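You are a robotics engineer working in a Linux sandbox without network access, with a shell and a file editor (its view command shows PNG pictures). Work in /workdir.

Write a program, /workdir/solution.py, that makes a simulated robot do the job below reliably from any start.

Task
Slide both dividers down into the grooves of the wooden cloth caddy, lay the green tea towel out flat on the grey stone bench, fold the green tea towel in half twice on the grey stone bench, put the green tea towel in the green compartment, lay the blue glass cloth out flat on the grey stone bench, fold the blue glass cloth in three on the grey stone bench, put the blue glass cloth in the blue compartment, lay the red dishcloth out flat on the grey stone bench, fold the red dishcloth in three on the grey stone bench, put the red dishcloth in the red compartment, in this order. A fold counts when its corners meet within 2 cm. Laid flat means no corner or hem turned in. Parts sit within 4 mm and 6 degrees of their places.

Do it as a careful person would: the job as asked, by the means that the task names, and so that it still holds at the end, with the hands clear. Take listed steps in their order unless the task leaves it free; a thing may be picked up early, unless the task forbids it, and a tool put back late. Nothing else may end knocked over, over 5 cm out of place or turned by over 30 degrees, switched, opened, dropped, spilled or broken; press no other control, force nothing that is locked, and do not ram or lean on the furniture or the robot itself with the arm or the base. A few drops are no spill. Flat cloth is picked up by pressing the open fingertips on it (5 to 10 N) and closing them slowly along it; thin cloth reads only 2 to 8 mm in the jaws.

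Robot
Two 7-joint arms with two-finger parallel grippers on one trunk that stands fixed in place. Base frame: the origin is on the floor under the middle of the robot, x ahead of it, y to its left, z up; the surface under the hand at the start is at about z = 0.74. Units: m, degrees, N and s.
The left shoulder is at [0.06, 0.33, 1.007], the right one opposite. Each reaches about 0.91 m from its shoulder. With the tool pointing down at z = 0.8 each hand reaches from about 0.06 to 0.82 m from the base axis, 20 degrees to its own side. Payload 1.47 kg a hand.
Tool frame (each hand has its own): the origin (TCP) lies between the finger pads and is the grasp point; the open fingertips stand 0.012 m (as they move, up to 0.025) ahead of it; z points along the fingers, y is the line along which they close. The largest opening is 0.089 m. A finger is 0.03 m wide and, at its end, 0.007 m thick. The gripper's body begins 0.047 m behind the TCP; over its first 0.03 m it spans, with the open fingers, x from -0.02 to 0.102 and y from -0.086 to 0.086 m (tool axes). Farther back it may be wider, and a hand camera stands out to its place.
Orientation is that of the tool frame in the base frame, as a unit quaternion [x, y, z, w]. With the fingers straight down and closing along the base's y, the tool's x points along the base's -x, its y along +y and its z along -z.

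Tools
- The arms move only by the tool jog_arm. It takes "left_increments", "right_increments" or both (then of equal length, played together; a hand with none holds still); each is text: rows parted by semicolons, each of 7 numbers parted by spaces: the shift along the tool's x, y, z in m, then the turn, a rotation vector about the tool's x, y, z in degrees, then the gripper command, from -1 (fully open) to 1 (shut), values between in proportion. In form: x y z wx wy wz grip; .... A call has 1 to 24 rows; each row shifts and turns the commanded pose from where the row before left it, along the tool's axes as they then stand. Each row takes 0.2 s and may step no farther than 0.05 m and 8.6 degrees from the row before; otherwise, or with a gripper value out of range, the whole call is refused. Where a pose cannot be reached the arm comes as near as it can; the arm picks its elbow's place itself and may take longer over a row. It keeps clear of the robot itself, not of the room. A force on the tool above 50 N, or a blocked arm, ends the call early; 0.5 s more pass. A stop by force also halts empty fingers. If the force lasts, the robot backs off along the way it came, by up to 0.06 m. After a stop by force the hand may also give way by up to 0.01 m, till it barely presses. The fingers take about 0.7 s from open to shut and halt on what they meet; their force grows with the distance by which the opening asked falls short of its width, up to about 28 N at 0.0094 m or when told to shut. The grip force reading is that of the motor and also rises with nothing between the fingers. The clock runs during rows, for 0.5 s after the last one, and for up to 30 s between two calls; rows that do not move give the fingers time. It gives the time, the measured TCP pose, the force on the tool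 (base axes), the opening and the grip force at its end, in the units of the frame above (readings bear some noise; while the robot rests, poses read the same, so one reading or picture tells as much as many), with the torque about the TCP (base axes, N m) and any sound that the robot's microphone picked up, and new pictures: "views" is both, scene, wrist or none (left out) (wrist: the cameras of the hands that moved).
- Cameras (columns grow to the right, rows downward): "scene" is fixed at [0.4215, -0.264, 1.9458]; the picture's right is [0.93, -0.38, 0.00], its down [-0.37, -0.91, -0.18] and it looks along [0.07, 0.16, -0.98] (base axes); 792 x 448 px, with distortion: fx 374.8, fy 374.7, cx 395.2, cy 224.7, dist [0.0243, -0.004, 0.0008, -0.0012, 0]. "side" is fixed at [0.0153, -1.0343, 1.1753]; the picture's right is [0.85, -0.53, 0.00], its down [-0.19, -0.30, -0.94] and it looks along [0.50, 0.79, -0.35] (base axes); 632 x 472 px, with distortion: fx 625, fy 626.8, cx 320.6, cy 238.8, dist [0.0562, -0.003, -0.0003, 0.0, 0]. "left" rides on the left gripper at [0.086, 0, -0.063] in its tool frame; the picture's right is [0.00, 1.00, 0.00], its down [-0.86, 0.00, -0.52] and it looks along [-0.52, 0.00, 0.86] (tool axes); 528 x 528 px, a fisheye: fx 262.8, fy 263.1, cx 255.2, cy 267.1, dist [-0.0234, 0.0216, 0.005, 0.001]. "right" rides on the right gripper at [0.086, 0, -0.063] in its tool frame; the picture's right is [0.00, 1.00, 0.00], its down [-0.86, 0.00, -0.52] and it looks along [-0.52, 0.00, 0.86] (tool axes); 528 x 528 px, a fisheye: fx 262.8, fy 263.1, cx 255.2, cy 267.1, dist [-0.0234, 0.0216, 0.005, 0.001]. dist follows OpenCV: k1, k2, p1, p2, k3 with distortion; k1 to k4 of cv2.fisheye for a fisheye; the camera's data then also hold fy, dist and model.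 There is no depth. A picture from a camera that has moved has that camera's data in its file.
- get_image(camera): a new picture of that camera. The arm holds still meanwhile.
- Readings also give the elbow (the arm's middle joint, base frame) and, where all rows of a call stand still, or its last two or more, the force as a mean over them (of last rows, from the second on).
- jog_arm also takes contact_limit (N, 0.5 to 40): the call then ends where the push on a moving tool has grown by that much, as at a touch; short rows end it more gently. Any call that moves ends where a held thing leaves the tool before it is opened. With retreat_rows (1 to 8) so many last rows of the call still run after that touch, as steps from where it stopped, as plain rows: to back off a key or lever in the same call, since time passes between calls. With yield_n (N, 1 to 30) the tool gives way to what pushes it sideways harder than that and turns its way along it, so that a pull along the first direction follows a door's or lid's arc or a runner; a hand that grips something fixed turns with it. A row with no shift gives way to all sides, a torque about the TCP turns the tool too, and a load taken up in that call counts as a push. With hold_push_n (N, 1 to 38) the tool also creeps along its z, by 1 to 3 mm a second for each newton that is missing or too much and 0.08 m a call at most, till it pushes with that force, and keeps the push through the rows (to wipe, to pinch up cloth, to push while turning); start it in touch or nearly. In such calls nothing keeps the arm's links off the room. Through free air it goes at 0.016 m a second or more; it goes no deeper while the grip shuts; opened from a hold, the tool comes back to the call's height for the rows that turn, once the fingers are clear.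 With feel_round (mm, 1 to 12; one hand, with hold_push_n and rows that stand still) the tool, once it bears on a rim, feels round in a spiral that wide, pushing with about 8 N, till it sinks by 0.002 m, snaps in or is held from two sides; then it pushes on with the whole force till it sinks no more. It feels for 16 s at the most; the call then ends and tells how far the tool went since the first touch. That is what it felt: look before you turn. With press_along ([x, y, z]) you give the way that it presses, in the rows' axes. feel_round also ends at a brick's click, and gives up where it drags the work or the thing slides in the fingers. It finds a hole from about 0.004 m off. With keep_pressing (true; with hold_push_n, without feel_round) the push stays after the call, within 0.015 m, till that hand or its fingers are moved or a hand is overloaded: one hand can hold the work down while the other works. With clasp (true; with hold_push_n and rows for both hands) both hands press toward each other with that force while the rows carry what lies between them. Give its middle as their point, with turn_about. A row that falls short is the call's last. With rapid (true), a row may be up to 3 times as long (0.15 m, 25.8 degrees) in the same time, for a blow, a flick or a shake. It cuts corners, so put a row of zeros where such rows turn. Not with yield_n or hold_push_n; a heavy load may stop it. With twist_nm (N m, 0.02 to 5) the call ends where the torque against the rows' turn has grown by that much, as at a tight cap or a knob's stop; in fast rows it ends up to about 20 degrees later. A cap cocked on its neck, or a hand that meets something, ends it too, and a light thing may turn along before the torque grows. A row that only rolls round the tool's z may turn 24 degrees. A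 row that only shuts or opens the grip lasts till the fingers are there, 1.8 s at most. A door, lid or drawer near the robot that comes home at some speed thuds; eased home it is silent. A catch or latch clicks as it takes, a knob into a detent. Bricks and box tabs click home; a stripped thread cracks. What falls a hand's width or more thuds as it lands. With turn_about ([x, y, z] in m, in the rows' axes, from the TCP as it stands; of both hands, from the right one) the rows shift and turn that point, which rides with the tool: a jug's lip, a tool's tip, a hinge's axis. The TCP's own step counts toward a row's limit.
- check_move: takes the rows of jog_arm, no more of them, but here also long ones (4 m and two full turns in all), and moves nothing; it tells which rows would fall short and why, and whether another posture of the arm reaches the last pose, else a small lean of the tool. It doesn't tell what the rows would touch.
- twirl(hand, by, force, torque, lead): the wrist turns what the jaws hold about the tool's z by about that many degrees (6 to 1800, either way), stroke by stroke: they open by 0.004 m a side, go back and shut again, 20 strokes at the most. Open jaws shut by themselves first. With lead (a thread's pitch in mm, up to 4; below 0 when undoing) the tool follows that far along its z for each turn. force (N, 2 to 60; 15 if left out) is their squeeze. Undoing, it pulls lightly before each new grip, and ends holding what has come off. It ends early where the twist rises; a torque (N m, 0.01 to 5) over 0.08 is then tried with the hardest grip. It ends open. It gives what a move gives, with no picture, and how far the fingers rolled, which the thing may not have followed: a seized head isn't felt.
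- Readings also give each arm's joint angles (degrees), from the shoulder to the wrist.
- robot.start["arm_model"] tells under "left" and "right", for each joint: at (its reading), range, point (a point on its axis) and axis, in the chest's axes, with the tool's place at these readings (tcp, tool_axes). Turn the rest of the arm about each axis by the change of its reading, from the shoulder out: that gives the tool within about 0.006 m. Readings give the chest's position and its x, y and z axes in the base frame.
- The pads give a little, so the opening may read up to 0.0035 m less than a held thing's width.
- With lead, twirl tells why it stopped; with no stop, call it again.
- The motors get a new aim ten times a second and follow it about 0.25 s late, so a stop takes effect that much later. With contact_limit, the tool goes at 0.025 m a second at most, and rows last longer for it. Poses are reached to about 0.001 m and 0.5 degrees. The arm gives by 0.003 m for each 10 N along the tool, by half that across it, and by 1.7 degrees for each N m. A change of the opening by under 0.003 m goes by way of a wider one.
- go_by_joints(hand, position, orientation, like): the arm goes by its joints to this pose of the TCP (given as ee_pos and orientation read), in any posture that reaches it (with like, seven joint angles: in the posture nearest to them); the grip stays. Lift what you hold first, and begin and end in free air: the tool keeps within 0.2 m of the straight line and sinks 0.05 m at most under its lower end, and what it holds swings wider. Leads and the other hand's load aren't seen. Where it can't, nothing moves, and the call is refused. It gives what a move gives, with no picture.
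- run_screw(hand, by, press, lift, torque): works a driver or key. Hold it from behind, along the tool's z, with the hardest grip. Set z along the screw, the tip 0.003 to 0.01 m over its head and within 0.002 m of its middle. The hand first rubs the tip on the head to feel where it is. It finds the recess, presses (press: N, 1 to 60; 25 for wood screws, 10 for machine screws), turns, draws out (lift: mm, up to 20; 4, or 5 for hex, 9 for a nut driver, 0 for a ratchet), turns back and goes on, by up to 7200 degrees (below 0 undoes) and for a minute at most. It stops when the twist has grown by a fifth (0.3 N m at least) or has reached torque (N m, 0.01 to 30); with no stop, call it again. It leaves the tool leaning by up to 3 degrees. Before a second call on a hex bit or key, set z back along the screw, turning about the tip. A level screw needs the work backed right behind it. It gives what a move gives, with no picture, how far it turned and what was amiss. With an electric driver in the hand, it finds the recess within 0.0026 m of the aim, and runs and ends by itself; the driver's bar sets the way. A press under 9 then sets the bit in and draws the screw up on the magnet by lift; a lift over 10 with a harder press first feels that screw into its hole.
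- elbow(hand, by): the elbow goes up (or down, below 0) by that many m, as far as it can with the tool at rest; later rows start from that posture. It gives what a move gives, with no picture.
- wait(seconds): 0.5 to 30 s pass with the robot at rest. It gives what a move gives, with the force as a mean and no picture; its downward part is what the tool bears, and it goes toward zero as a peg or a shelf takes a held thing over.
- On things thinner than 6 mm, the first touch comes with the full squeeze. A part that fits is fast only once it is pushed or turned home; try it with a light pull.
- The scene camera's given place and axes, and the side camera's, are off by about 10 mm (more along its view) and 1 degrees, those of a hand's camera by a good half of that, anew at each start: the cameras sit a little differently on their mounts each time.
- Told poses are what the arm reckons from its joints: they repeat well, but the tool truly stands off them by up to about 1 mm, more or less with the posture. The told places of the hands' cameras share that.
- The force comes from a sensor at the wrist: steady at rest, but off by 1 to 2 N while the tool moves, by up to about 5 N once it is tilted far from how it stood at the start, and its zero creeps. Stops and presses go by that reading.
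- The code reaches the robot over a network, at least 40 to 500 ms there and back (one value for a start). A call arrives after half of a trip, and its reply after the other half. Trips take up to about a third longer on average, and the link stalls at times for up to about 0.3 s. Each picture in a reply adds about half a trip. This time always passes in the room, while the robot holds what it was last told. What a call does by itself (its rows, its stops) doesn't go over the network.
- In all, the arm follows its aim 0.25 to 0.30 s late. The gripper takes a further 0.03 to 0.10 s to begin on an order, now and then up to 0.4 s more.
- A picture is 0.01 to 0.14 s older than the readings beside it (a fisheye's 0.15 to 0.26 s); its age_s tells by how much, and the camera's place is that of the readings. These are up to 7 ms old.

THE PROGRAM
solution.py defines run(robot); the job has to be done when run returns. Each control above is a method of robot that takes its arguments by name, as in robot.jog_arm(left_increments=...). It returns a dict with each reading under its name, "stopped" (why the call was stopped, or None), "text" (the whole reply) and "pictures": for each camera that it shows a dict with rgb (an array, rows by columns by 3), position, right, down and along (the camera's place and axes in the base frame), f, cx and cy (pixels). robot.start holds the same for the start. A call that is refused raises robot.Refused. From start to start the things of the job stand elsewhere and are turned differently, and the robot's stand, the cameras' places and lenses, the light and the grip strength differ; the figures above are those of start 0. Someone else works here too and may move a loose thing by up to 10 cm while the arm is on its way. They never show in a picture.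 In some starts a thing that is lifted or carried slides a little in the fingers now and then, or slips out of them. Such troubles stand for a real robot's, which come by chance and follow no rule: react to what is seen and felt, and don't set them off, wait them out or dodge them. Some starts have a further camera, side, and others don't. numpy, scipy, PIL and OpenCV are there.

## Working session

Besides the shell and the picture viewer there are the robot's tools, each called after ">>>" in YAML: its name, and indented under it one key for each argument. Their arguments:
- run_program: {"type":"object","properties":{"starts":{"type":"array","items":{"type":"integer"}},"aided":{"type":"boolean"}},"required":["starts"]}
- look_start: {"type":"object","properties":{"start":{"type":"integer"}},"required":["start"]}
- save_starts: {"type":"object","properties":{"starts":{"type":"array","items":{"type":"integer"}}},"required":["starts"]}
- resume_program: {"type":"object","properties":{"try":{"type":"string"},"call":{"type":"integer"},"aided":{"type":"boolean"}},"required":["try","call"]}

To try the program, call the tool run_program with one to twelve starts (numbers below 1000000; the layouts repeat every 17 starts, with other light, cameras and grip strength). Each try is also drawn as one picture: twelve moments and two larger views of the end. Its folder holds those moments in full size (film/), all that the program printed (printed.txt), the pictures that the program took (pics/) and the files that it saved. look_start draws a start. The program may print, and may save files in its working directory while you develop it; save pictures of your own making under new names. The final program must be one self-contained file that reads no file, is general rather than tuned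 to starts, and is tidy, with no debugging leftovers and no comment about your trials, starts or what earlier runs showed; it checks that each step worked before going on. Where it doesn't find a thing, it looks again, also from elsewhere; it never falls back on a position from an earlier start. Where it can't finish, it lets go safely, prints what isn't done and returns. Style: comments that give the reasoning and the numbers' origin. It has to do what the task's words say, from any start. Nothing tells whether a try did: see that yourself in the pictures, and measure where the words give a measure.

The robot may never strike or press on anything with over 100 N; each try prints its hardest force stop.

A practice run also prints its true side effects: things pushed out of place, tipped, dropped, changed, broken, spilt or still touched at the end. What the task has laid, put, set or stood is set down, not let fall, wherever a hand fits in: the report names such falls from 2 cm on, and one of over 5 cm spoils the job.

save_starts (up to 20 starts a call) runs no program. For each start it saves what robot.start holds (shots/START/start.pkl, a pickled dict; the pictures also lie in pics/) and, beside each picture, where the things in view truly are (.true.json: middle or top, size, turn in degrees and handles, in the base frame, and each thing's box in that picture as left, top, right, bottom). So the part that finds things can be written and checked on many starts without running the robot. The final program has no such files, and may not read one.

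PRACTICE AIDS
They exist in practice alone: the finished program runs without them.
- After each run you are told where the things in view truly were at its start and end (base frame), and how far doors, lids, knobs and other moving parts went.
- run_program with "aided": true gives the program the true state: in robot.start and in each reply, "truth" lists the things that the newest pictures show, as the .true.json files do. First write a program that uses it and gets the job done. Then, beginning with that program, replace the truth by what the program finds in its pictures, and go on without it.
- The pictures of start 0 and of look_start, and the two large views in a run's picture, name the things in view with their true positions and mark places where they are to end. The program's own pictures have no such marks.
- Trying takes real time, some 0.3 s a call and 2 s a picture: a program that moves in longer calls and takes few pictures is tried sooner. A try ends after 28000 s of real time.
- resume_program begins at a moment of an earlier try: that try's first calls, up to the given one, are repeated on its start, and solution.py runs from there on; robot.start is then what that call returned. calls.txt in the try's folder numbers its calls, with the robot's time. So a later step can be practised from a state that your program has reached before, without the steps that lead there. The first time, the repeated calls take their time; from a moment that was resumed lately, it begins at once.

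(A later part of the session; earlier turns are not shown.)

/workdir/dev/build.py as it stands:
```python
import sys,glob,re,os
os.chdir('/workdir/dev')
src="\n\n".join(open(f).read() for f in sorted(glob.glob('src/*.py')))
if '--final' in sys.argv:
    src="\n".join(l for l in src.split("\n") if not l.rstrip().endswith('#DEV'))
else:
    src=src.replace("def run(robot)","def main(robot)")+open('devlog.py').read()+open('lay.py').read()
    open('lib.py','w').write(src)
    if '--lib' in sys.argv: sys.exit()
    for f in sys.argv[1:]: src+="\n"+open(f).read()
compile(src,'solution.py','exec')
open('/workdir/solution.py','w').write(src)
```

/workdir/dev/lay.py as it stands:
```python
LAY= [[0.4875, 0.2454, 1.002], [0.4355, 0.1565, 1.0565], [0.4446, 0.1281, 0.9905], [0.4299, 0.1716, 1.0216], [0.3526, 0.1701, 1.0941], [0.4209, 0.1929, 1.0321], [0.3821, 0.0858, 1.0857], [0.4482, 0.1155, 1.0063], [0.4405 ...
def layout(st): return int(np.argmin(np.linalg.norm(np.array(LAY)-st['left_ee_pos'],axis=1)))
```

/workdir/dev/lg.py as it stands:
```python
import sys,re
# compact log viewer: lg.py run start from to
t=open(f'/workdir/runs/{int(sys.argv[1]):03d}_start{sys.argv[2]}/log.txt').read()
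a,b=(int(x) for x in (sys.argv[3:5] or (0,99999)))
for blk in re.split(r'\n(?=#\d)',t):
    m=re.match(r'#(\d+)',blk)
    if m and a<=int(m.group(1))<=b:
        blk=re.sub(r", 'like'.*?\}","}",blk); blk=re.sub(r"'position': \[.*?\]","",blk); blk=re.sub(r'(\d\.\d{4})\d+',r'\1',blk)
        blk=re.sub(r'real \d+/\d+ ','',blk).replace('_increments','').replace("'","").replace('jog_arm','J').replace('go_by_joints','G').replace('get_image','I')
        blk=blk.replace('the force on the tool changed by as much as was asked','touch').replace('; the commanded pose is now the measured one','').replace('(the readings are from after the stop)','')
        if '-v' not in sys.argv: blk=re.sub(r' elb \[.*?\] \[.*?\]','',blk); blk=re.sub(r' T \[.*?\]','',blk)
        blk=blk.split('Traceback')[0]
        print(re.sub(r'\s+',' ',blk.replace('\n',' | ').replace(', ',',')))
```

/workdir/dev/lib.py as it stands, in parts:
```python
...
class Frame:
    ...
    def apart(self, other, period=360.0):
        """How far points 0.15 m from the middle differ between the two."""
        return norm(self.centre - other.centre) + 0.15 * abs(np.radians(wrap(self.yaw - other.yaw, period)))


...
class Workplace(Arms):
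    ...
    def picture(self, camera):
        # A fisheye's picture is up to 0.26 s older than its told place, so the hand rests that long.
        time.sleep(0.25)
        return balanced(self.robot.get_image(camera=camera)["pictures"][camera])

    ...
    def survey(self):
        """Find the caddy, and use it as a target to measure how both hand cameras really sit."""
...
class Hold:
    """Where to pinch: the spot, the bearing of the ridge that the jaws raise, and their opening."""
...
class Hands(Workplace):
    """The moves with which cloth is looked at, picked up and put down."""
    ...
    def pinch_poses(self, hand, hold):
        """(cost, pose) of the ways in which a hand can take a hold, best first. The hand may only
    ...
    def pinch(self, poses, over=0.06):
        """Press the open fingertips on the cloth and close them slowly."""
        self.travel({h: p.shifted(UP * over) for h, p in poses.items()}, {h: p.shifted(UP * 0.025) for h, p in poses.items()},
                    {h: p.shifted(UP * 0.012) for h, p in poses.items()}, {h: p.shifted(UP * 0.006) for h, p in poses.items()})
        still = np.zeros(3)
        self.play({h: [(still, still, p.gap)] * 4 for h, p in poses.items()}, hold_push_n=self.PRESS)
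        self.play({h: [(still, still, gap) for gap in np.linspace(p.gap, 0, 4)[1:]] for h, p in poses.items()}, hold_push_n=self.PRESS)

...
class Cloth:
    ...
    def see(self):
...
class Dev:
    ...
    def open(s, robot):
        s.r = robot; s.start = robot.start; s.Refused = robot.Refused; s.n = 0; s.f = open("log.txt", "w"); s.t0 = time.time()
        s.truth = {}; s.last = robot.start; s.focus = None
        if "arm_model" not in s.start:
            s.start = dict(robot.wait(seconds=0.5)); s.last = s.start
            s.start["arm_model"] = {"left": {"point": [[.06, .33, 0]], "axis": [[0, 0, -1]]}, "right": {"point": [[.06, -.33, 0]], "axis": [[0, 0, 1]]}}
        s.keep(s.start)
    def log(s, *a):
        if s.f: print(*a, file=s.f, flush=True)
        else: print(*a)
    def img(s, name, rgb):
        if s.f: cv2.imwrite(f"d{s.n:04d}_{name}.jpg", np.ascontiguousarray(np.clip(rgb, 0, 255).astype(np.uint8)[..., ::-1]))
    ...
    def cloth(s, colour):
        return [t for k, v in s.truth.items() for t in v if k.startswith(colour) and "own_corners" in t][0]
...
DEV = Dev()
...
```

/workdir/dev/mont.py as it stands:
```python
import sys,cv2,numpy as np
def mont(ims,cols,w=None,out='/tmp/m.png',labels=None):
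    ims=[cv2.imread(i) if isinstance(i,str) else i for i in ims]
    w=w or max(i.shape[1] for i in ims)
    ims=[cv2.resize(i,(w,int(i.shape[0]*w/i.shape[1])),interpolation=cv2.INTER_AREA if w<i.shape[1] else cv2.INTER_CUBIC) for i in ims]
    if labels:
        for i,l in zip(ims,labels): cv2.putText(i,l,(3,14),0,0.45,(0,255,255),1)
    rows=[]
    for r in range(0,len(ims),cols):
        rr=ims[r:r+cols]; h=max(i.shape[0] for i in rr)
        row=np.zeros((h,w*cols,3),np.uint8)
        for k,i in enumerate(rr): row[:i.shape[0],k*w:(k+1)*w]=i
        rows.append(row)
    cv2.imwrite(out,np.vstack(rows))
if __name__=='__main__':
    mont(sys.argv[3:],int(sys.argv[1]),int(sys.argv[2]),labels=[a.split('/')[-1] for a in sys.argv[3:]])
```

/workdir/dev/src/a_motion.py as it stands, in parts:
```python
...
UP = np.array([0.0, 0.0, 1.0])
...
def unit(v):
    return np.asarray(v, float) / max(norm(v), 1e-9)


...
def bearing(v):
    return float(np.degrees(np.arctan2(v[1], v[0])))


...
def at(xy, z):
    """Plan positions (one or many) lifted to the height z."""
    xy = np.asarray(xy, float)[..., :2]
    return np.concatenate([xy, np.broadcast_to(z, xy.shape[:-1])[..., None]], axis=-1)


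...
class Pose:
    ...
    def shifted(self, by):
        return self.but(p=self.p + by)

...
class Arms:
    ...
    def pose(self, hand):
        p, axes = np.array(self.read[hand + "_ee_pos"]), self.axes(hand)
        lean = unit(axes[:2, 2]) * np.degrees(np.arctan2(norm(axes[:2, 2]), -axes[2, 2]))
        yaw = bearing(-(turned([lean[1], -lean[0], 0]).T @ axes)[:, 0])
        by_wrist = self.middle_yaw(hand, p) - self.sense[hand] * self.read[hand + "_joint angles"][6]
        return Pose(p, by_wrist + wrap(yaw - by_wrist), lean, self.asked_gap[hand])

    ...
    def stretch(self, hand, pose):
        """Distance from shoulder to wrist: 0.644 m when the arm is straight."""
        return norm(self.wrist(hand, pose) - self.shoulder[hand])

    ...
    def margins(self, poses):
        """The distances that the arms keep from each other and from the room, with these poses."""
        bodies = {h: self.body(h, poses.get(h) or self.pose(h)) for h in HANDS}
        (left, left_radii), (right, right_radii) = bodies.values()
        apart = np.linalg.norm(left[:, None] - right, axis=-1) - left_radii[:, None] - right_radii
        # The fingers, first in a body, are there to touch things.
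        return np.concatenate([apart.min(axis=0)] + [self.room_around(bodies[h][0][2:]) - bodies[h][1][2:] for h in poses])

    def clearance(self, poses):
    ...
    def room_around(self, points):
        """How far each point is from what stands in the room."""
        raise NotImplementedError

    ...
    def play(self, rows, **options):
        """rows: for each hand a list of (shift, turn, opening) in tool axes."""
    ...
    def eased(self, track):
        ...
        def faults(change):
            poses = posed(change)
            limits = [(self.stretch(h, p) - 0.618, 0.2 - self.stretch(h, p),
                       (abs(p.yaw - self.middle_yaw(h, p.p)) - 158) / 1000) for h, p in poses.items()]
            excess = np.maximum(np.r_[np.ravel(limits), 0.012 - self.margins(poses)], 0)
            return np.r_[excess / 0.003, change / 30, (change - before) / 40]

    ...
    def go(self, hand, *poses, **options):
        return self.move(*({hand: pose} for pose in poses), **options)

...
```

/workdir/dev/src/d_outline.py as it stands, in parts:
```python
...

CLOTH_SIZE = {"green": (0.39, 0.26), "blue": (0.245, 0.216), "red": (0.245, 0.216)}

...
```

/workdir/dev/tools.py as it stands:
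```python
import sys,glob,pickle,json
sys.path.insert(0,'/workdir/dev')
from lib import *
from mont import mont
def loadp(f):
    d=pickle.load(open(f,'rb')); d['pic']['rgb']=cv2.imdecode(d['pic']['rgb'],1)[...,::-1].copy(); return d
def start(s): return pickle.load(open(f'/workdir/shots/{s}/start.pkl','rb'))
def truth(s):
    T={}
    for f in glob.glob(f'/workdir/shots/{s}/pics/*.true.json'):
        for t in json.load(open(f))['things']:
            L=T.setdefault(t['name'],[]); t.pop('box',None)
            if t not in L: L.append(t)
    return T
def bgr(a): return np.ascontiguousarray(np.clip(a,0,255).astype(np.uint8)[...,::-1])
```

View /tmp/m1.png

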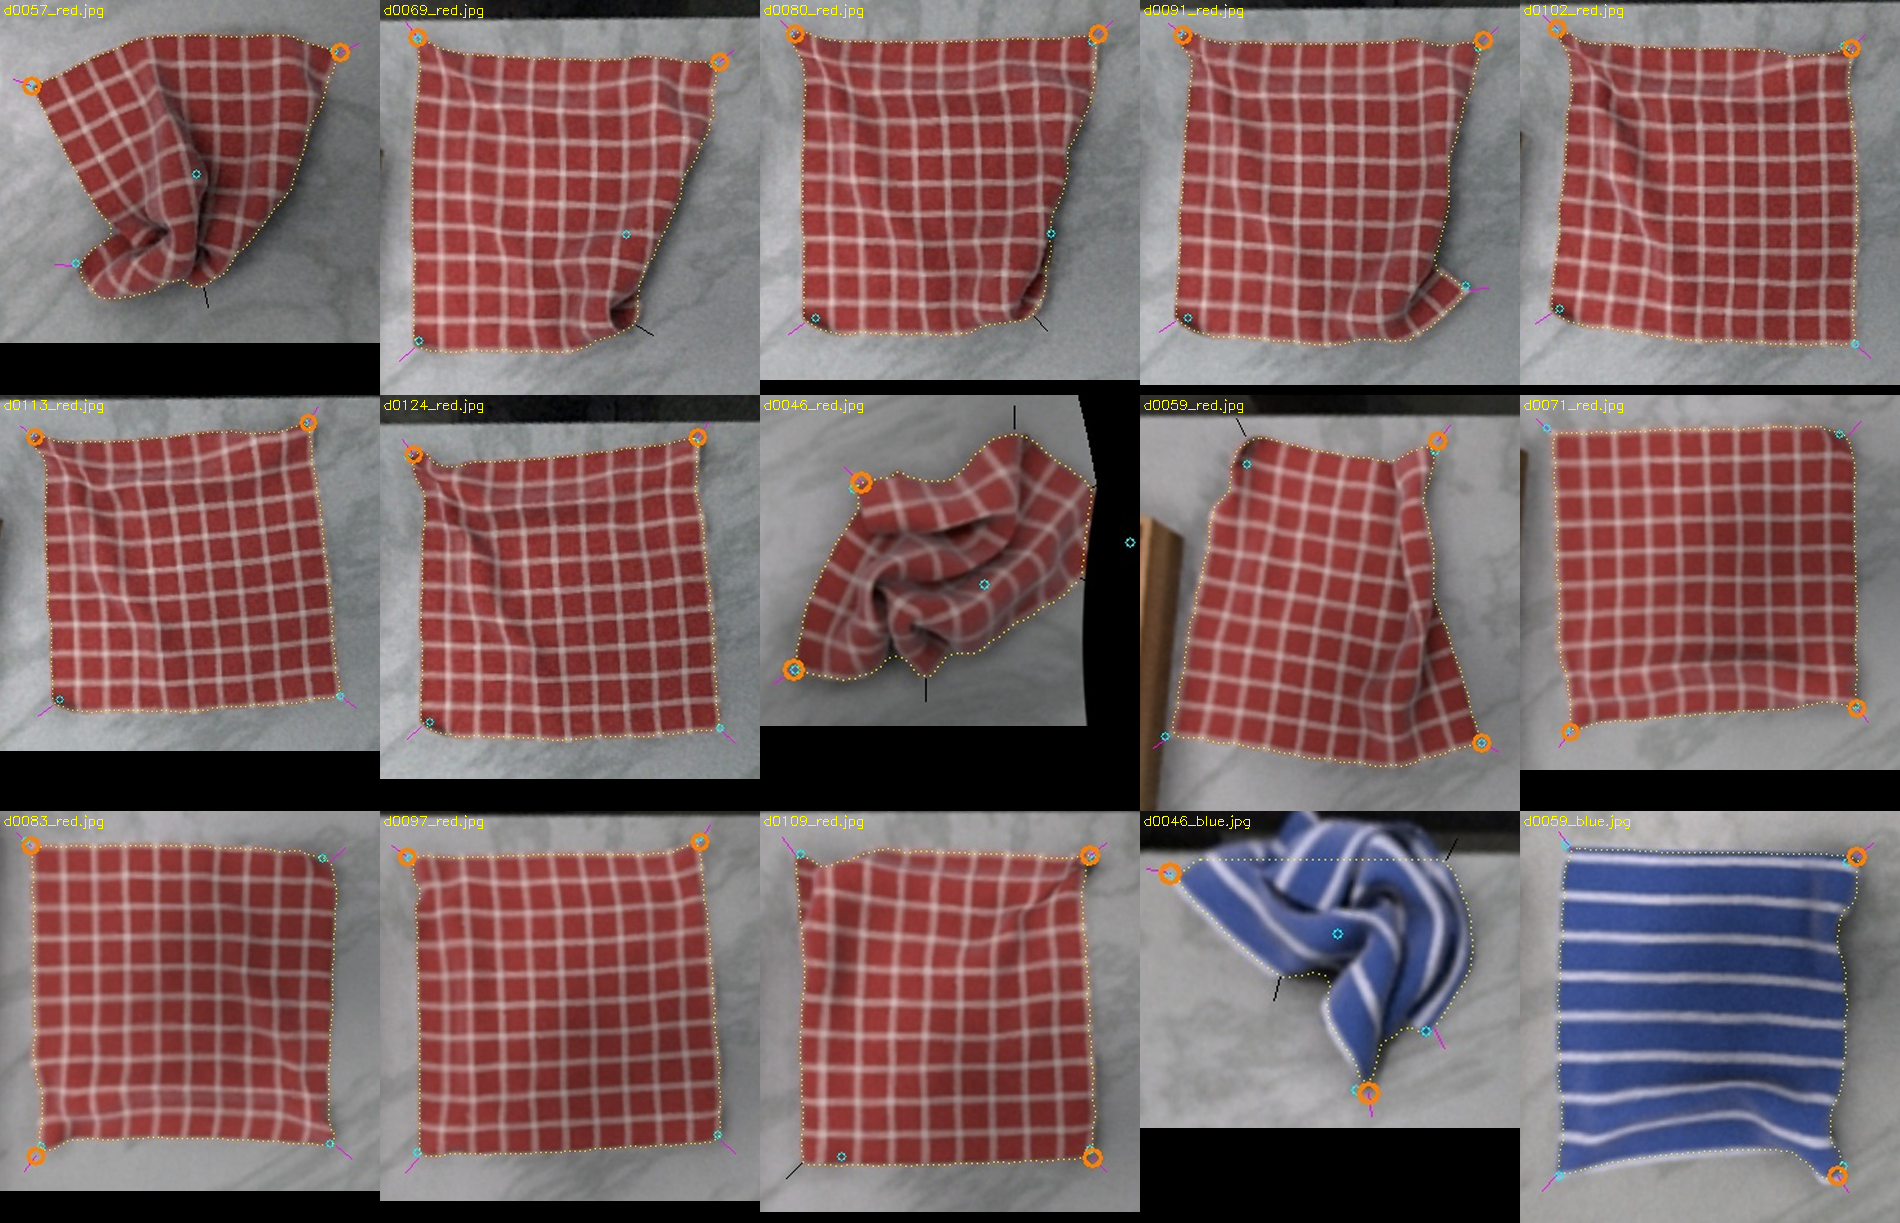

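View /workdir/runs/009_start37/film.png

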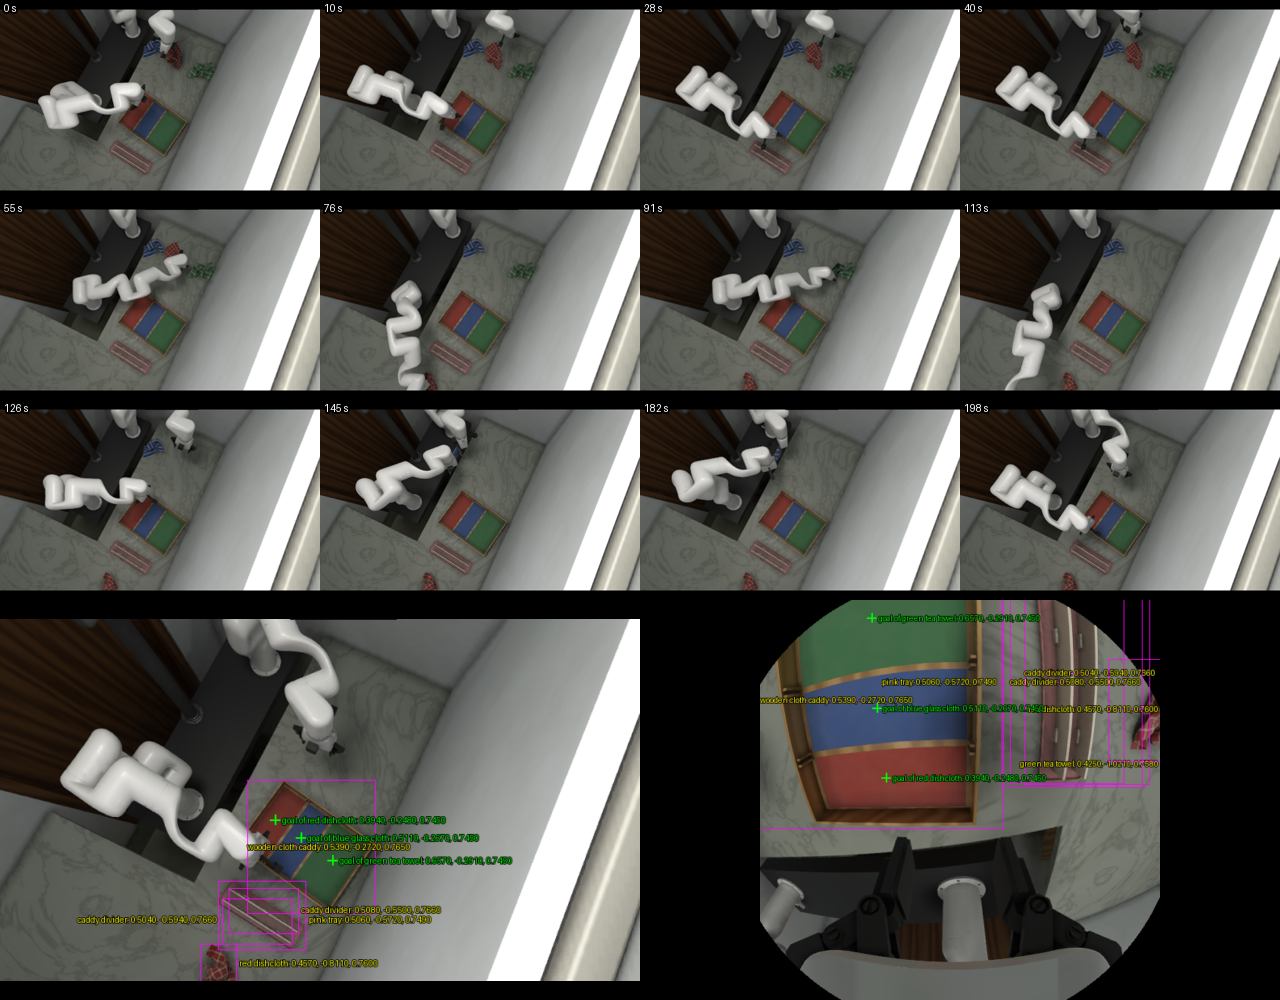

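```bash
cd /workdir/dev; R=../runs; python3 mont.py 6 310 $(ls $R/009_start34/d*_blue.jpg | head -4) $(ls $R/009_start39/d*_blue.jpg | head -4) $(ls $R/009_start40/d*_red.jpg | head -4) $(ls $R/009_start41/d*_blue.jpg | head -6); grep TRUE $R/009_start39/log.txt | tail -3 | cut -c1-200;  grep TRUE $R/009_start40/log.txt | tail -3| cut -c1-200; grep TRUE $R/009_start35/log.txt | tail -12| cut -c1-170; python3 lg.py 009 36 22 50 | cut -c1-200 | grep -v "^#.. J"
```

```text
      TRUE [[0.445, 0.146, 0.743], [0.672, 0.153, 0.741], [0.452, 0.139, 0.741], [0.354, 0.192, 0.742]] open 0.55 top 0.772 {'centre': [0.506, 0.158, 0.748]}
      TRUE [[0.444, 0.144, 0.742], [0.669, 0.152, 0.741], [0.449, 0.136, 0.741], [0.352, 0.188, 0.742]] open 0.54 top 0.773 {'centre': [0.505, 0.156, 0.748]}
      TRUE [[0.444, 0.148, 0.743], [0.67, 0.148, 0.741], [0.452, 0.132, 0.741], [0.351, 0.184, 0.743]] open 0.56 top 0.772 {'centre': [0.505, 0.157, 0.748]}
      TRUE [[0.52, 0.167, 0.741], [0.712, 0.088, 0.744], [0.48, 0.135, 0.741], [0.398, 0.05, 0.746]] open 0.56 top 0.77 {'centre': [0.548, 0.099, 0.748]}
      TRUE [[0.525, 0.148, 0.745], [0.713, 0.095, 0.741], [0.482, 0.128, 0.741], [0.403, 0.04, 0.745]] open 0.55 top 0.769 {'centre': [0.55, 0.096, 0.748]}
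      TRUE [[0.513, 0.124, 0.741], [0.712, 0.095, 0.741], [0.512, 0.124, 0.741], [0.396, 0.059, 0.745]] open 0.52 top 0.771 {'centre': [0.55, 0.097, 0.749]}
      TRUE [[0.495, 0.125, 0.741], [0.578, -0.037, 0.757], [0.342, -0.038, 0.745], [0.362, 0.193, 0.741]] open 0.78 top 0.772 {'centre': [0.467, 0.068, 0.745]}
      TRUE [[0.624, 0.183, 0.747], [0.637, -0.033, 0.772], [0.626, -0.026, 0.962], [0.638, 0.19, 0.98]] open 0.15 top 0.98 {'centre': [0.658, 0.082, 0.87]}
      TRUE [[0.514, 0.176, 0.745], [0.58, -0.008, 0.761], [0.356, -0.028, 0.741], [0.364, 0.208, 0.749]] open 0.79 top 0.767 {'centre': [0.472, 0.09, 0.746]}
      TRUE [[0.639, 0.182, 0.753], [0.653, -0.032, 0.784], [0.629, -0.026, 0.965], [0.632, 0.198, 0.982]] open 0.14 top 0.984 {'centre': [0.661, 0.081, 0.881]}
      TRUE [[0.543, 0.199, 0.751], [0.568, -0.018, 0.761], [0.345, -0.025, 0.741], [0.357, 0.209, 0.741]] open 0.83 top 0.768 {'centre': [0.467, 0.088, 0.745]}
      TRUE [[0.652, 0.179, 0.757], [0.684, -0.044, 0.799], [0.622, -0.035, 0.975], [0.64, 0.189, 0.965]] open 0.13 top 0.985 {'centre': [0.665, 0.072, 0.888]}
      TRUE [[0.596, 0.198, 0.741], [0.568, -0.036, 0.76], [0.349, -0.04, 0.741], [0.36, 0.189, 0.741]] open 0.9 top 0.76 {'centre': [0.472, 0.077, 0.744]}
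      TRUE [[0.638, 0.185, 0.765], [0.689, -0.038, 0.799], [0.626, -0.031, 0.975], [0.636, 0.194, 0.977]] open 0.13 top 0.991 {'centre': [0.663, 0.077, 0.892]}
      TRUE [[0.578, 0.22, 0.741], [0.581, -0.017, 0.759], [0.356, -0.042, 0.741], [0.347, 0.19, 0.741]] open 0.91 top 0.759 {'centre': [0.469, 0.086, 0.743]}
      TRUE [[0.667, 0.204, 0.768], [0.661, -0.028, 0.785], [0.63, -0.022, 0.969], [0.63, 0.196, 0.989]] open 0.13 top 0.989 {'centre': [0.656, 0.087, 0.886]}
      TRUE [[0.575, 0.229, 0.741], [0.57, -0.007, 0.759], [0.354, -0.025, 0.745], [0.342, 0.209, 0.75]] open 0.89 top 0.759 {'centre': [0.463, 0.099, 0.744]}
      TRUE [[0.671, 0.204, 0.78], [0.681, -0.027, 0.796], [0.624, -0.031, 0.971], [0.637, 0.186, 0.983]] open 0.16 top 0.983 {'centre': [0.666, 0.083, 0.893]}
#23 G {hand: right,} sim 45.0 | r [0.4214,-0.1495,0.9798] F [-0.2,-0.1,0.7] gap 0.05 0.1
#24 I {camera: left} sim 45.0 | TRUE [[0.48,0.26,0.741],[0.53,0.171,0.759],[0.366,0.251,0.779],[0.49,0.352,0.741]] open 0.38 top 0.798 {centre: [0.471,0.232,0.755]}
#35 I {camera: left} sim 77.9 | TRUE [[0.648,0.321,0.743],[0.676,0.197,0.741],[0.795,0.207,0.742],[0.762,0.397,0.741]] open 0.23 top 0.798 {centre: [0.717,0.273,0.762]}
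#47 G {hand: right,} sim 118.5 | r [0.4184,-0.1513,0.9807] F [-0.5,0.1,0.1] gap 0.05 0.1
#48 I {camera: left} sim 118.5 | TRUE [[0.445,-0.799,0.747],[0.446,-0.803,0.771],[0.403,-0.823,0.767],[0.345,-0.728,0.745]] open 0.18 top 0.803 {centre: [0.384,-0.754,0.762]} | 
```

View /tmp/m.png

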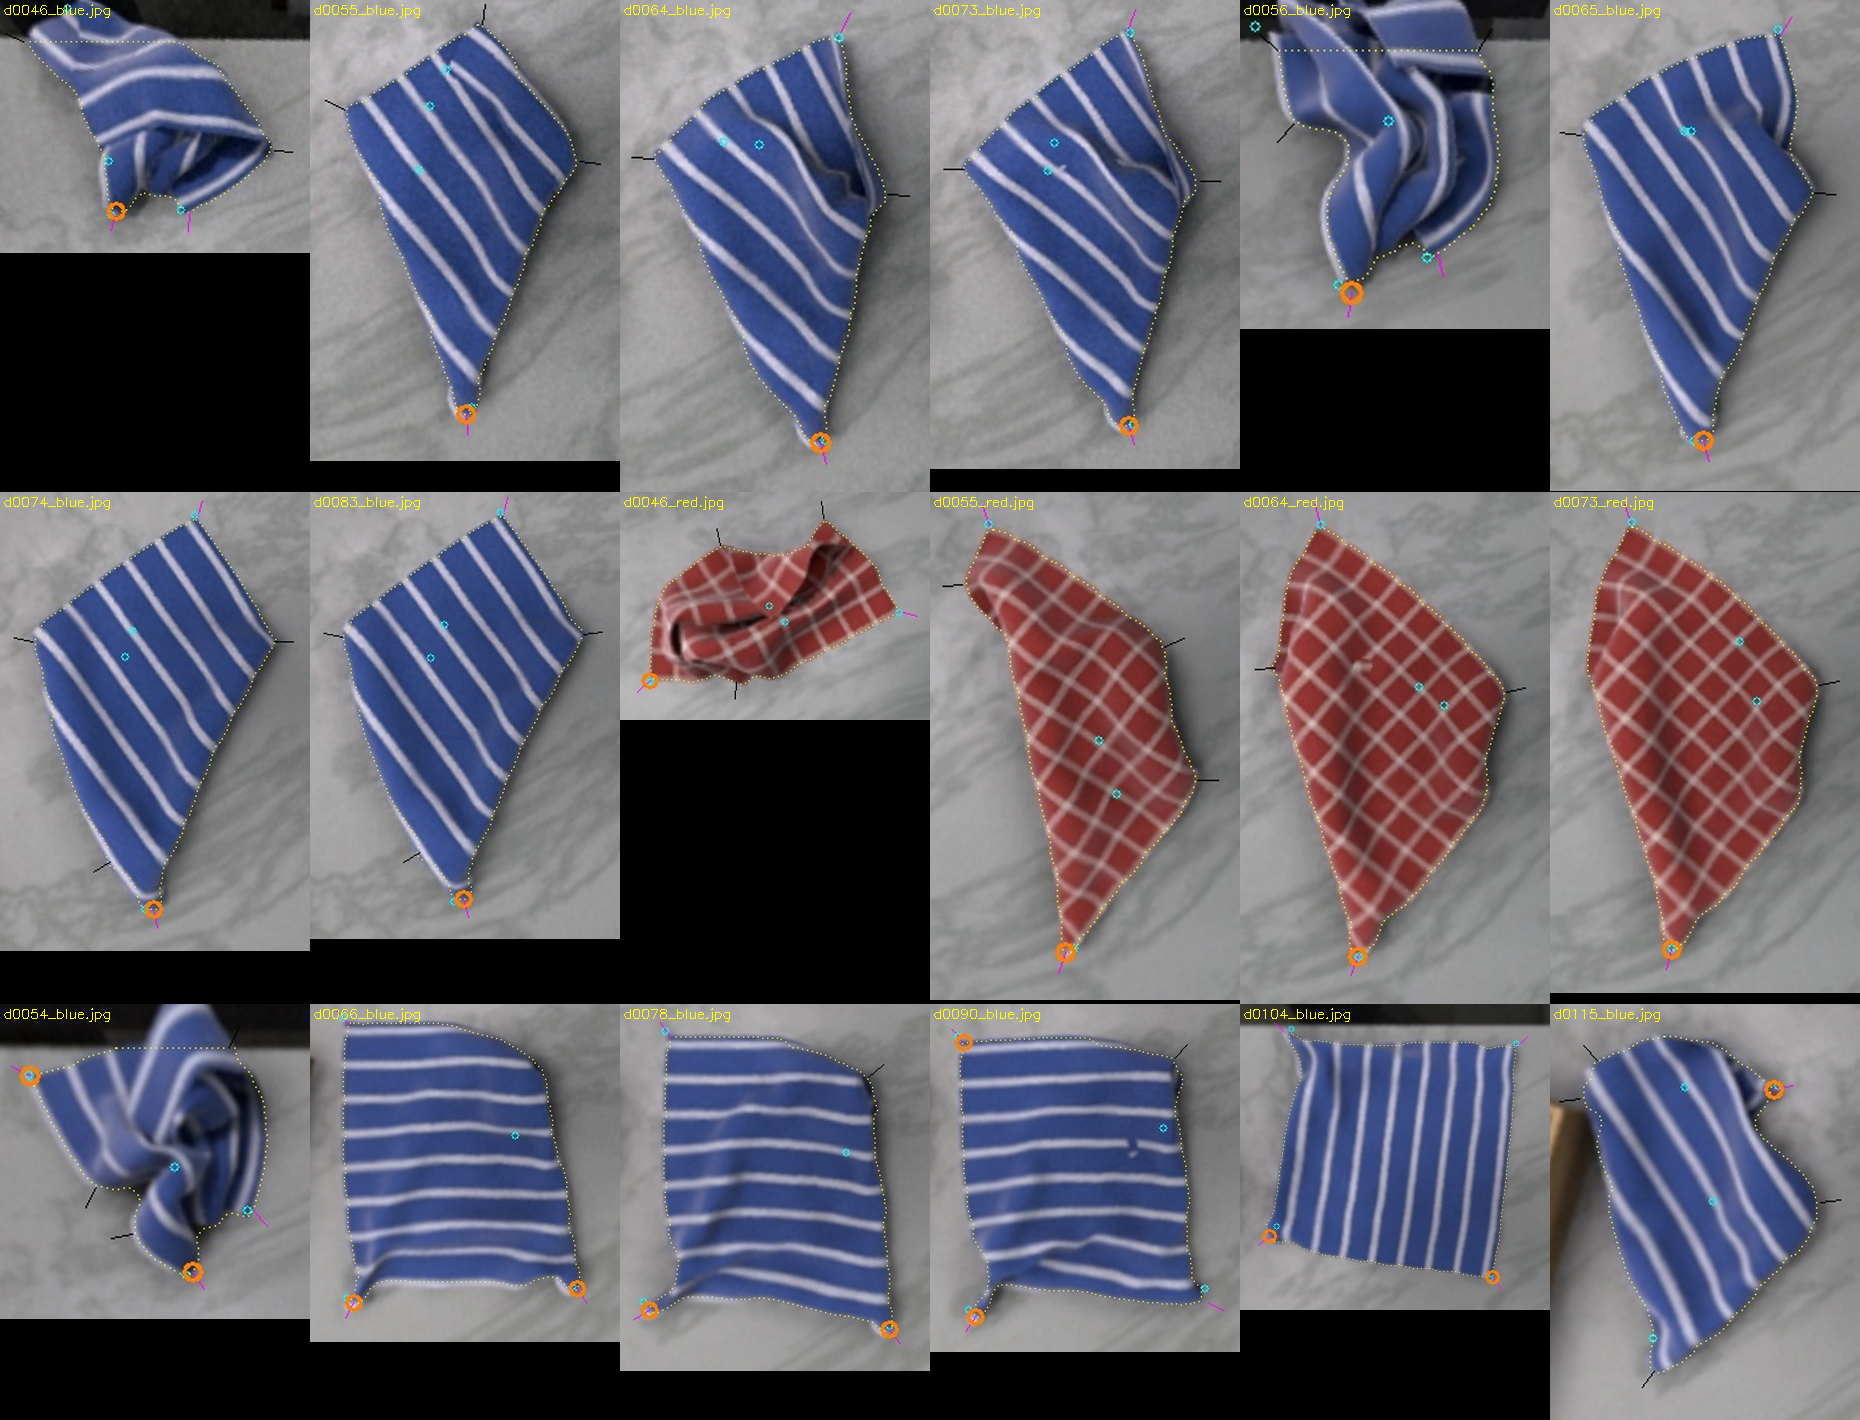

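```bash
cd /workdir/dev; cat fake.py | head -70; cat kin0.py | head -40; for s in 38 41 42; do grep -A2 "blocked" ../runs/009_start$s/log.txt | grep "^      l" | cut -c1-200; done; grep -h "hardest" ../runs/009_start*/log.txt | sort | uniq -c; python3 - <<'E'
import pickle
s=pickle.load(open('../shots/0/start.pkl','rb'))
for h in ('left','right'):
    print(h)
    for k,v in s['arm_model'][h].items(): print(' ',k,v)
E
```

```text
"""kinematic stand-in to catch python errors: python3 fake.py RUN START  (replays pictures of a real try in order, then repeats the last one per camera)"""
import sys,glob,pickle,os,cv2,numpy as np,runpy,json
from scipy.spatial.transform import Rotation as Ro
class Refused(Exception): pass
class Fake:
    Refused=Refused
    def __init__(s,run,st):
        d=f'/workdir/runs/{int(run):03d}_start{st}'
        s.start=pickle.load(open(f'/workdir/shots/{int(st)%17}/start.pkl','rb')); s.r={k:v for k,v in s.start.items() if k not in('pictures',)}; s.r['text']=''; s.r['stopped']=None
        s.q={c:[f for f in sorted(glob.glob(d+f'/p*_{c}.pkl')) if 'p0000' not in f or c=='scene'] for c in('left','right','scene')}
        s.first={c:v[0] for c,v in s.q.items()}; s.n=0
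    def get_image(s,camera):
        f=s.q[camera].pop(0) if s.q[camera] else s.first[camera]
        d=pickle.load(open(f,'rb')); d['pic']['rgb']=cv2.imdecode(d['pic']['rgb'],1)[...,::-1].copy()
        return {'pictures':{camera:d['pic']},'truth':[t for v in d['truth'].values() for t in v],'text':'','stopped':None}
    def put(s,h,p,R,q7=None):
        sh=np.array([.06,.33 if h=='left' else -.33]); sg=s.start['arm_model'][h]['axis'][0][2]
        z=R[:,2]; ax=np.cross([0,0,-1],z); n=np.linalg.norm(ax); R0=Ro.from_rotvec(ax/max(n,1e-9)*np.arctan2(n,-z[2])).as_matrix().T@R
        v=sg*(np.degrees(np.arctan2(*(p[:2]-sh)[::-1]))+180-np.degrees(np.arctan2(-R0[1,0],-R0[0,0])))
        J=list(s.r[h+'_joint angles']); ref=J[6] if q7 is None else q7; J[6]=ref+(v-ref+180)%360-180
        if abs(J[6])>175: print('joint7',h,J[6])
        s.r.update({h+'_ee_pos':p.round(4).tolist(),h+'_orientation':Ro.from_matrix(R).as_quat().tolist(),h+'_joint angles':J})
    def go_by_joints(s,hand,position,orientation,like): s.put(hand,np.array(position),Ro.from_quat(orientation).as_matrix(),like[6]); return dict(s.r)
    def wait(s,seconds): return dict(s.r)
    def jog_arm(s,**kw):
        s.n+=1; assert s.n<600
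        for h in('left','right'):
            if h+'_increments' in kw:
                p=np.array(s.r[h+'_ee_pos']); R=Ro.from_quat(s.r[h+'_orientation']).as_matrix(); rows=kw[h+'_increments'].split(';'); assert len(rows)<=24
                for row in rows:
                    v=np.array(row.split(),float); k=3 if kw.get('rapid') else 1; assert np.linalg.norm(v[:3])<=.05*k and np.linalg.norm(v[3:6])<=8.6*k,v
                    p=p+R@v[:3]; R=R@Ro.from_rotvec(v[3:6],degrees=True).as_matrix(); s.put(h,p,R)
                s.r[h+'_finger_gap']=max(0.003,(1-v[6])*.0445)
        return dict(s.r)
if __name__=='__main__':
    os.makedirs('/tmp/fk',exist_ok=True); os.chdir('/tmp/fk'); os.system('rm -f /tmp/fk/*')
    import time; time.sleep=lambda t:0
    runpy.run_path('/workdir/solution.py')['run'](Fake(*sys.argv[1:3]))

def turn(axis, rad):
    x, y, z = axis
    K = np.array([[0, -z, y], [z, 0, -x], [-y, x, 0]])
    return np.eye(3) + np.sin(rad) * K + (1 - np.cos(rad)) * K @ K

class Kin:
    def __init__(s, start, h):
        m = start["arm_model"][h]; o = np.array([0, 0, 1.007])
        s.at = np.array(m["at"]); s.range = np.array(m["range"]); s.pt = np.array(m["point"]) + o
        s.ax = np.array(m["axis"]); s.ax /= np.linalg.norm(s.ax, axis=1)[:, None]
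        s.tcp = np.array(m["tcp"]) + o; s.R = np.array(m["tool_axes"]).T
    def fk(s, q):
        R = np.eye(3); t = np.zeros(3); P = []; A = []
        for i in range(7):
            P.append(R @ s.pt[i] + t); A.append(R @ s.ax[i])
            Ri = turn(s.ax[i], np.radians(q[i] - s.at[i]))
            t = t + R @ (s.pt[i] - Ri @ s.pt[i]); R = R @ Ri
        return R @ s.tcp + t, R @ s.R, np.array(P), np.array(A)
    def ik(s, p, R, q, upright=1.0, it=60):
        q = np.array(q, float)
        for _ in range(it):
            p1, R1, P, A = s.fk(q)
            e = np.r_[p - p1, 0.3 * Rot.from_matrix(R @ R1.T).as_rotvec()]
            J = np.vstack([np.cross(A, p1 - P).T, 0.3 * A.T])
            Ji = J.T @ np.linalg.inv(J @ J.T + 1e-4 * np.eye(6))
            pull = np.zeros(7); pull[2] = -np.radians(q[2]) * upright
            dq = Ji @ e + (np.eye(7) - Ji @ J) @ pull
            dq *= min(1, 0.4 / (np.abs(dq).max() + 1e-9))
            q = np.clip(q + np.degrees(dq), s.range[:, 0] + 2, s.range[:, 1] - 2)
            if np.abs(dq).max() < 1e-3: break
        return q, np.linalg.norm(e)
    def seed(s, p, R):
        az = np.degrees(np.arctan2(*(p - s.pt[0])[[1, 0]]))
        best = None
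        for j7 in (-120, 0, 120):
            q, e = s.ik(np.array(p, float), R, [az * s.ax[0][2], 0, 0, 100, 0, 80, j7])
            if best is None or e < best[1] - 1e-4: best = (q, e)
        return best
      l [0.2569, 0.2199, 0.9805] F [0.0, -0.1, -0.4] T [0.0, -0.01, 0.04] gap 0.0032 27.6 elb [-0.08  0.48  1.22] [ 44 -54 -11 155  -9  79 -90]
      l [0.2597, 0.2183, 0.7843] F [0.4, 0.1, -0.1] T [-0.04, 0.01, 0.04] gap 0.0032 28.5 elb [0.04 0.38 1.3 ] [ 47 -18 -20 168 -10  40 -93]
      l [0.2681, 0.1256, 1.036] F [0.0, 0.1, 0.2] T [0.01, 0.02, 0.01] gap 0.0024 10.1 elb [-0.01  0.45  1.27] [  56  -38   -9  138   -6   79 -116]
      l [0.2688, 0.1252, 1.0285] F [0.3, 0.2, -0.3] T [-0.03, 0.04, 0.01] gap 0.0024 9.4 elb [-0.01  0.45  1.27] [  56  -38   -9  139   -6   78 -116]
      l [0.2551, 0.1626, 0.9491] F [0.2, 0.0, -0.2] T [-0.01, 0.02, 0.03] gap 0.0023 22.8 elb [-0.07  0.43  1.26] [ 39 -44   2 156   1  68 -70]
      l [0.2558, 0.1611, 0.7846] F [0.6, -0.4, 0.0] T [0.04, 0.06, 0.03] gap 0.0023 22.9 elb [0.04 0.35 1.3 ] [ 39 -16   2 168   0  31 -70]
      l [0.2497, 0.162, 0.9177] F [0.0, -0.3, 0.0] T [0.04, 0.0, -0.03] gap 0.002 23.1 elb [-0.06  0.43  1.26] [ 40 -42   2 160   0  63  77]
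      l [0.2507, 0.1613, 0.7846] F [0.1, -0.2, 0.0] T [0.01, 0.0, -0.03] gap 0.002 23.0 elb [0.03 0.35 1.3 ] [ 38 -16   5 168   0  32  79]
      6       ! hardest press of base, trunk or arm so far: 101 N
      8       ! hardest press of base, trunk or arm so far: 66 N
     10       ! hardest press of base, trunk or arm so far: 70 N
      7       ! hardest press of base, trunk or arm so far: 85 N
left
  at [79.28, -17.75, -61.39, 119.14, -16.59, 70.21, -155.28]
  range [[-175.0, 175.0], [-116.0, 118.0], [-175.0, 175.0], [-3.0, 181.0], [-175.0, 175.0], [-95.0, 178.0], [-175.0, 175.0]]
  point [[0.06, 0.33, 0.0], [0.06, 0.33, 0.0], [0.0434, 0.4178, 0.2791], [0.0931, 0.4028, 0.2867], [0.4179, 0.2772, 0.2415], [0.4179, 0.2772, 0.2415], [0.4872, 0.2453, 0.1447]]
  axis [[0.0, 0.0, -1.0], [0.9825, 0.186, 0.0], [0.0567, -0.2995, -0.9524], [0.315, 0.9106, -0.2676], [-0.8551, 0.3946, 0.3363], [0.4194, 0.9078, 0.0013], [-0.0028, -0.0002, 1.0]]
  slides [False, False, False, False, False, False, False]
  tcp [0.4876, 0.2453, -0.0051]
  tool_axes [[-1.0, 0.0014, -0.0028], [0.0014, 1.0, 0.0002], [0.0028, 0.0002, -1.0]]
right
  at [78.53, -34.61, -44.61, 120.2, -23.66, 86.15, -139.15]
  range [[-175.0, 175.0], [-116.0, 118.0], [-175.0, 175.0], [-3.0, 181.0], [-175.0, 175.0], [-95.0, 178.0], [-175.0, 175.0]]
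  point [[0.06, -0.33, 0.0], [0.06, -0.33, 0.0], [0.0269, -0.4931, 0.2412], [0.0692, -0.4703, 0.2624], [0.3507, -0.2661, 0.3111], [0.3507, -0.2661, 0.3111], [0.4083, -0.2161, 0.2143]]
  axis [[0.0, 0.0, 1.0], [-0.98, 0.1989, 0.0], [-0.1129, -0.5566, 0.8231], [-0.5827, 0.7081, 0.3989], [0.7524, 0.6555, -0.0647], [-0.657, 0.7539, -0.0017], [0.003, 0.0004, -1.0]]
  slides [False, False, False, False, False, False, False]
  tcp [0.4087, -0.2161, 0.0645]
  tool_axes [[-1.0, -0.0038, -0.003], [-0.0038, 1.0, 0.0004], [0.003, 0.0004, -1.0]]
```

```bash
cd /workdir/dev
python3 - <<'E'
import re
p='src/a_motion.py'; s=open(p).read()
s=s.replace("""        return np.concatenate([apart.min(axis=0)] + [self.room_around(bodies[h][0][2:]) - bodies[h][1][2:] for h in poses])
""","""        room = [self.room_around(bodies[h][0][2:]) - bodies[h][1][2:] for h in poses]
        # The elbow, last in a body, has its housing on one side, out to 0.115 m, and it wanders.
        return np.concatenate([apart.min(axis=0), *room, [r[-1] - 0.06 for r in room]])
""")
s=s.replace("0.2 - self.stretch(h, p),","0.22 - self.stretch(h, p),")
open(p,'w').write(s)
p='src/d_outline.py'; s=open(p).read()
s=s.replace('"blue": (0.245, 0.216), "red": (0.245, 0.216)','"blue": (0.24, 0.24), "red": (0.24, 0.24)')
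open(p,'w').write(s)
E
cat > e6.py <<'E'
def draw(o,extra=()):
    im=np.ascontiguousarray(np.clip(o.rgb*1.2,0,255).astype(np.uint8)); P=lambda p:tuple(int(v) for v in ((np.array(p)[:2]-o.grid.low)/o.grid.cell)[::-1])
    for c in DEV.cloth(o.colour)["own_corners"]: cv2.circle(im,P(c),3,(0,255,255),1)
    DEV.img(o.colour,im)
def corners(c):
    C=np.array(DEV.cloth(c.colour)["own_corners"])[:,:2]
    order=sorted(range(4),key=lambda i:bearing(C[i]-C.mean(axis=0))); return order,C[order]
def variant(V,corner,go,inward):
    b=unit(go+inward)
    return {"A":Hold(corner+0.02*b,bearing(b),0.05,0),"B":Hold(corner+0.025*b,bearing(b),0.028,0),"C":Hold(corner+0.010*b,bearing(b),0.03,0),
      "D":Hold(corner+0.015*b,bearing(b)+90,0.04,0),"E":Hold(corner+0.03*b,bearing(b)+90,0.03,0),
      "F":Hold(corner+0.02*go+0.012*inward,bearing(inward),0.03,0),"G":Hold(corner+0.006*go+0.028*inward,bearing(go),0.03,0),
      "H":Hold(corner+0.006*go+0.012*inward,bearing(inward),0.03,0),"I":Hold(corner+0.0*go+0.028*inward,bearing(go),0.018,0)}[V]
def main(robot):
    w=Hands(robot); w.survey(); DEV.focus="red"; c=Cloth(w,"red"); c.place=np.array([0.42,0.1]); still=np.zeros(3)
    draw(c.see())
    for V,k in (("B",1),("D",2),("G",3),("H",0),("C",2),("F",1),("I",0),("E",3),("A",2)):
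        order,C=corners(c); go=unit(C[k^1]-C[k]); inward=unit(C[3-k]-C[k])
        opts=w.pinch_poses("left",variant(V,C[k],go,inward))
        if not opts: DEV.log("SKIP",V); continue
        p=opts[0][1]; DEV.log("VAR",V,"corner",order[k],p.yaw)
        w.pinch({"left":p}); w.picture("left"); q=w.pose("left")
        w.go("left",q.shifted(at(0.01*(go+inward),0.06))); w.picture("left"); w.go("left",q.shifted(UP*0.004))
        w.play({"left":[(still,still,0)]*3},hold_push_n=4.0)
        w.play({"left":[(still,still,g) for g in np.linspace(0,p.gap+0.012,4)[1:]]},hold_push_n=4.0)
        w.go("left",w.pose("left").shifted(UP*0.04)); w.picture("left")
        if V in "HE": draw(c.see())
    draw(c.see())
E
python3 build.py e6.py; grep -n "get_image" ../runs/009_start38/calls.txt | tail -8
```

```text
71:71 168.9 s get_image
77:77 181.3 s get_image
83:83 192.5 s get_image
90:90 211.1 s get_image
97:97 227.8 s get_image
103:103 242.1 s get_image
109:109 254.8 s get_image
121:121 288.5 s get_image
```

>>> resume_program:
  try: "009_start38"
  call: 97
  aided: true

```text
start 38: the program ran to its end; ended at 430 s after 130 calls; force stops 1, the hardest at 50 N; side effects: none; picture: runs/010_start38/film.png
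truly, at the start (base frame, m): wooden cloth caddy middle [0.514, -0.204, 0.765], turned -96.0 degrees; caddy divider middle [0.445, -0.486, 0.766], turned -17.0 degrees; caddy divider middle [0.433, -0.528, 0.766], turned -17.0 degrees; green tea towel middle [0.715, 0.341, 0.763], its own corners [[0.653, 0.382, 0.741], [0.676, 0.249, 0.741], [0.753, 0.361, 0.803], [0.711, 0.457, 0.742]], 23% lying open; grey stone bench top [0.512, -0.35, 0.74], turned -90.0 degrees; green compartment top [0.632, -0.216, 0.745], turned -96.0 degrees; blue glass cloth middle [0.307, 0.288, 0.757], its own corners [[0.381, 0.331, 0.741], [0.399, 0.271, 0.756], [0.244, 0.196, 0.741], [0.3, 0.298, 0.792]], 30% lying open; blue compartment top [0.485, -0.201, 0.745], turned -96.0 degrees; red dishcloth middle [0.468, 0.406, 0.755], its own corners [[0.479, 0.438, 0.741], [0.536, 0.312, 0.747], [0.415, 0.351, 0.753], [0.451, 0.535, 0.741]], 37% lying open; red compartment top [0.367, -0.189, 0.745], turned -96.0 degrees
truly, at the end (base frame, m): wooden cloth caddy middle [0.514, -0.204, 0.765], turned -96.0 degrees; caddy divider middle [0.445, -0.486, 0.766], turned -17.0 degrees; caddy divider middle [0.433, -0.528, 0.766], turned -17.0 degrees; green tea towel middle [0.45, -1.02, 0.759], its own corners [[0.4, -0.924, 0.741], [0.396, -1.021, 0.756], [0.396, -0.989, 0.745], [0.408, -1.0, 0.741]], 20% lying open; grey stone bench top [0.512, -0.35, 0.74], turned -90.0 degrees; green compartment top [0.632, -0.216, 0.745], turned -96.0 degrees; blue glass cloth middle [0.387, -0.778, 0.758], its own corners [[0.418, -0.783, 0.741], [0.459, -0.817, 0.747], [0.426, -0.849, 0.747], [0.366, -0.728, 0.741]], 25% lying open; blue compartment top [0.485, -0.201, 0.745], turned -96.0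 degrees; red dishcloth middle [0.394, 0.167, 0.744], its own corners [[0.281, 0.286, 0.741], [0.488, 0.263, 0.762], [0.522, 0.062, 0.744], [0.277, 0.045, 0.741]], 90% lying open; red compartment top [0.367, -0.189, 0.745], turned -96.0 degrees; pink tray middle [0.439, -0.507, 0.749], turned -107.0 degrees
```

```bash
cd /workdir/dev; grep -E "^(VAR|SKIP|NO ROOM)|STOP" ../runs/010_start38/log.txt | cut -c1-250; cat > t.py <<'E'
from tools import *
import glob,re,sys
d='/workdir/runs/010_start38'; L=open(d+'/log.txt').read().split('\n'); V=None; ims=[]
for l in L:
    if l.startswith('VAR'): V=l.split()[1]; k=int(l.split()[3]); n=0
    m=re.match(r'#(\d+) get_image',l)
    if m and V and n<3:
        n+=1; q=pickle.load(open(f'{d}/p{int(m[1]):04d}_left.pkl','rb')); im=cv2.imdecode(q['pic']['rgb'],1)[150:450,105:405]
        im=cv2.convertScaleAbs(im,alpha=1.5)
        c=[t for v in q['truth'].values() for t in v if t['name'].startswith('red d')]
        cv2.putText(im,f"{V}{n} c{k} {c[0]['own_corners'][k] if c else ''} {q['read']['left_finger_gap']}",(2,12),0,0.4,(0,255,255)); ims.append(im)
while len(ims)%6: ims.append(ims[0]*0)
cv2.imwrite('/tmp/m.png',np.vstack([np.hstack(ims[i:i+6]) for i in range(0,len(ims),6)]))
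E
python3 t.py
```

```text
VAR B corner 2 137.4207812321434
VAR D corner 1 136.70109648008494
VAR G corner 0 178.73818246111387
VAR H corner 3 90.0
VAR C corner 1 222.23364963505438
VAR F corner 2 95.37970159912543
VAR I corner 3 185.73432792467267
VAR E corner 0 224.89295266310648
VAR A corner 1 227.4209207012253
```

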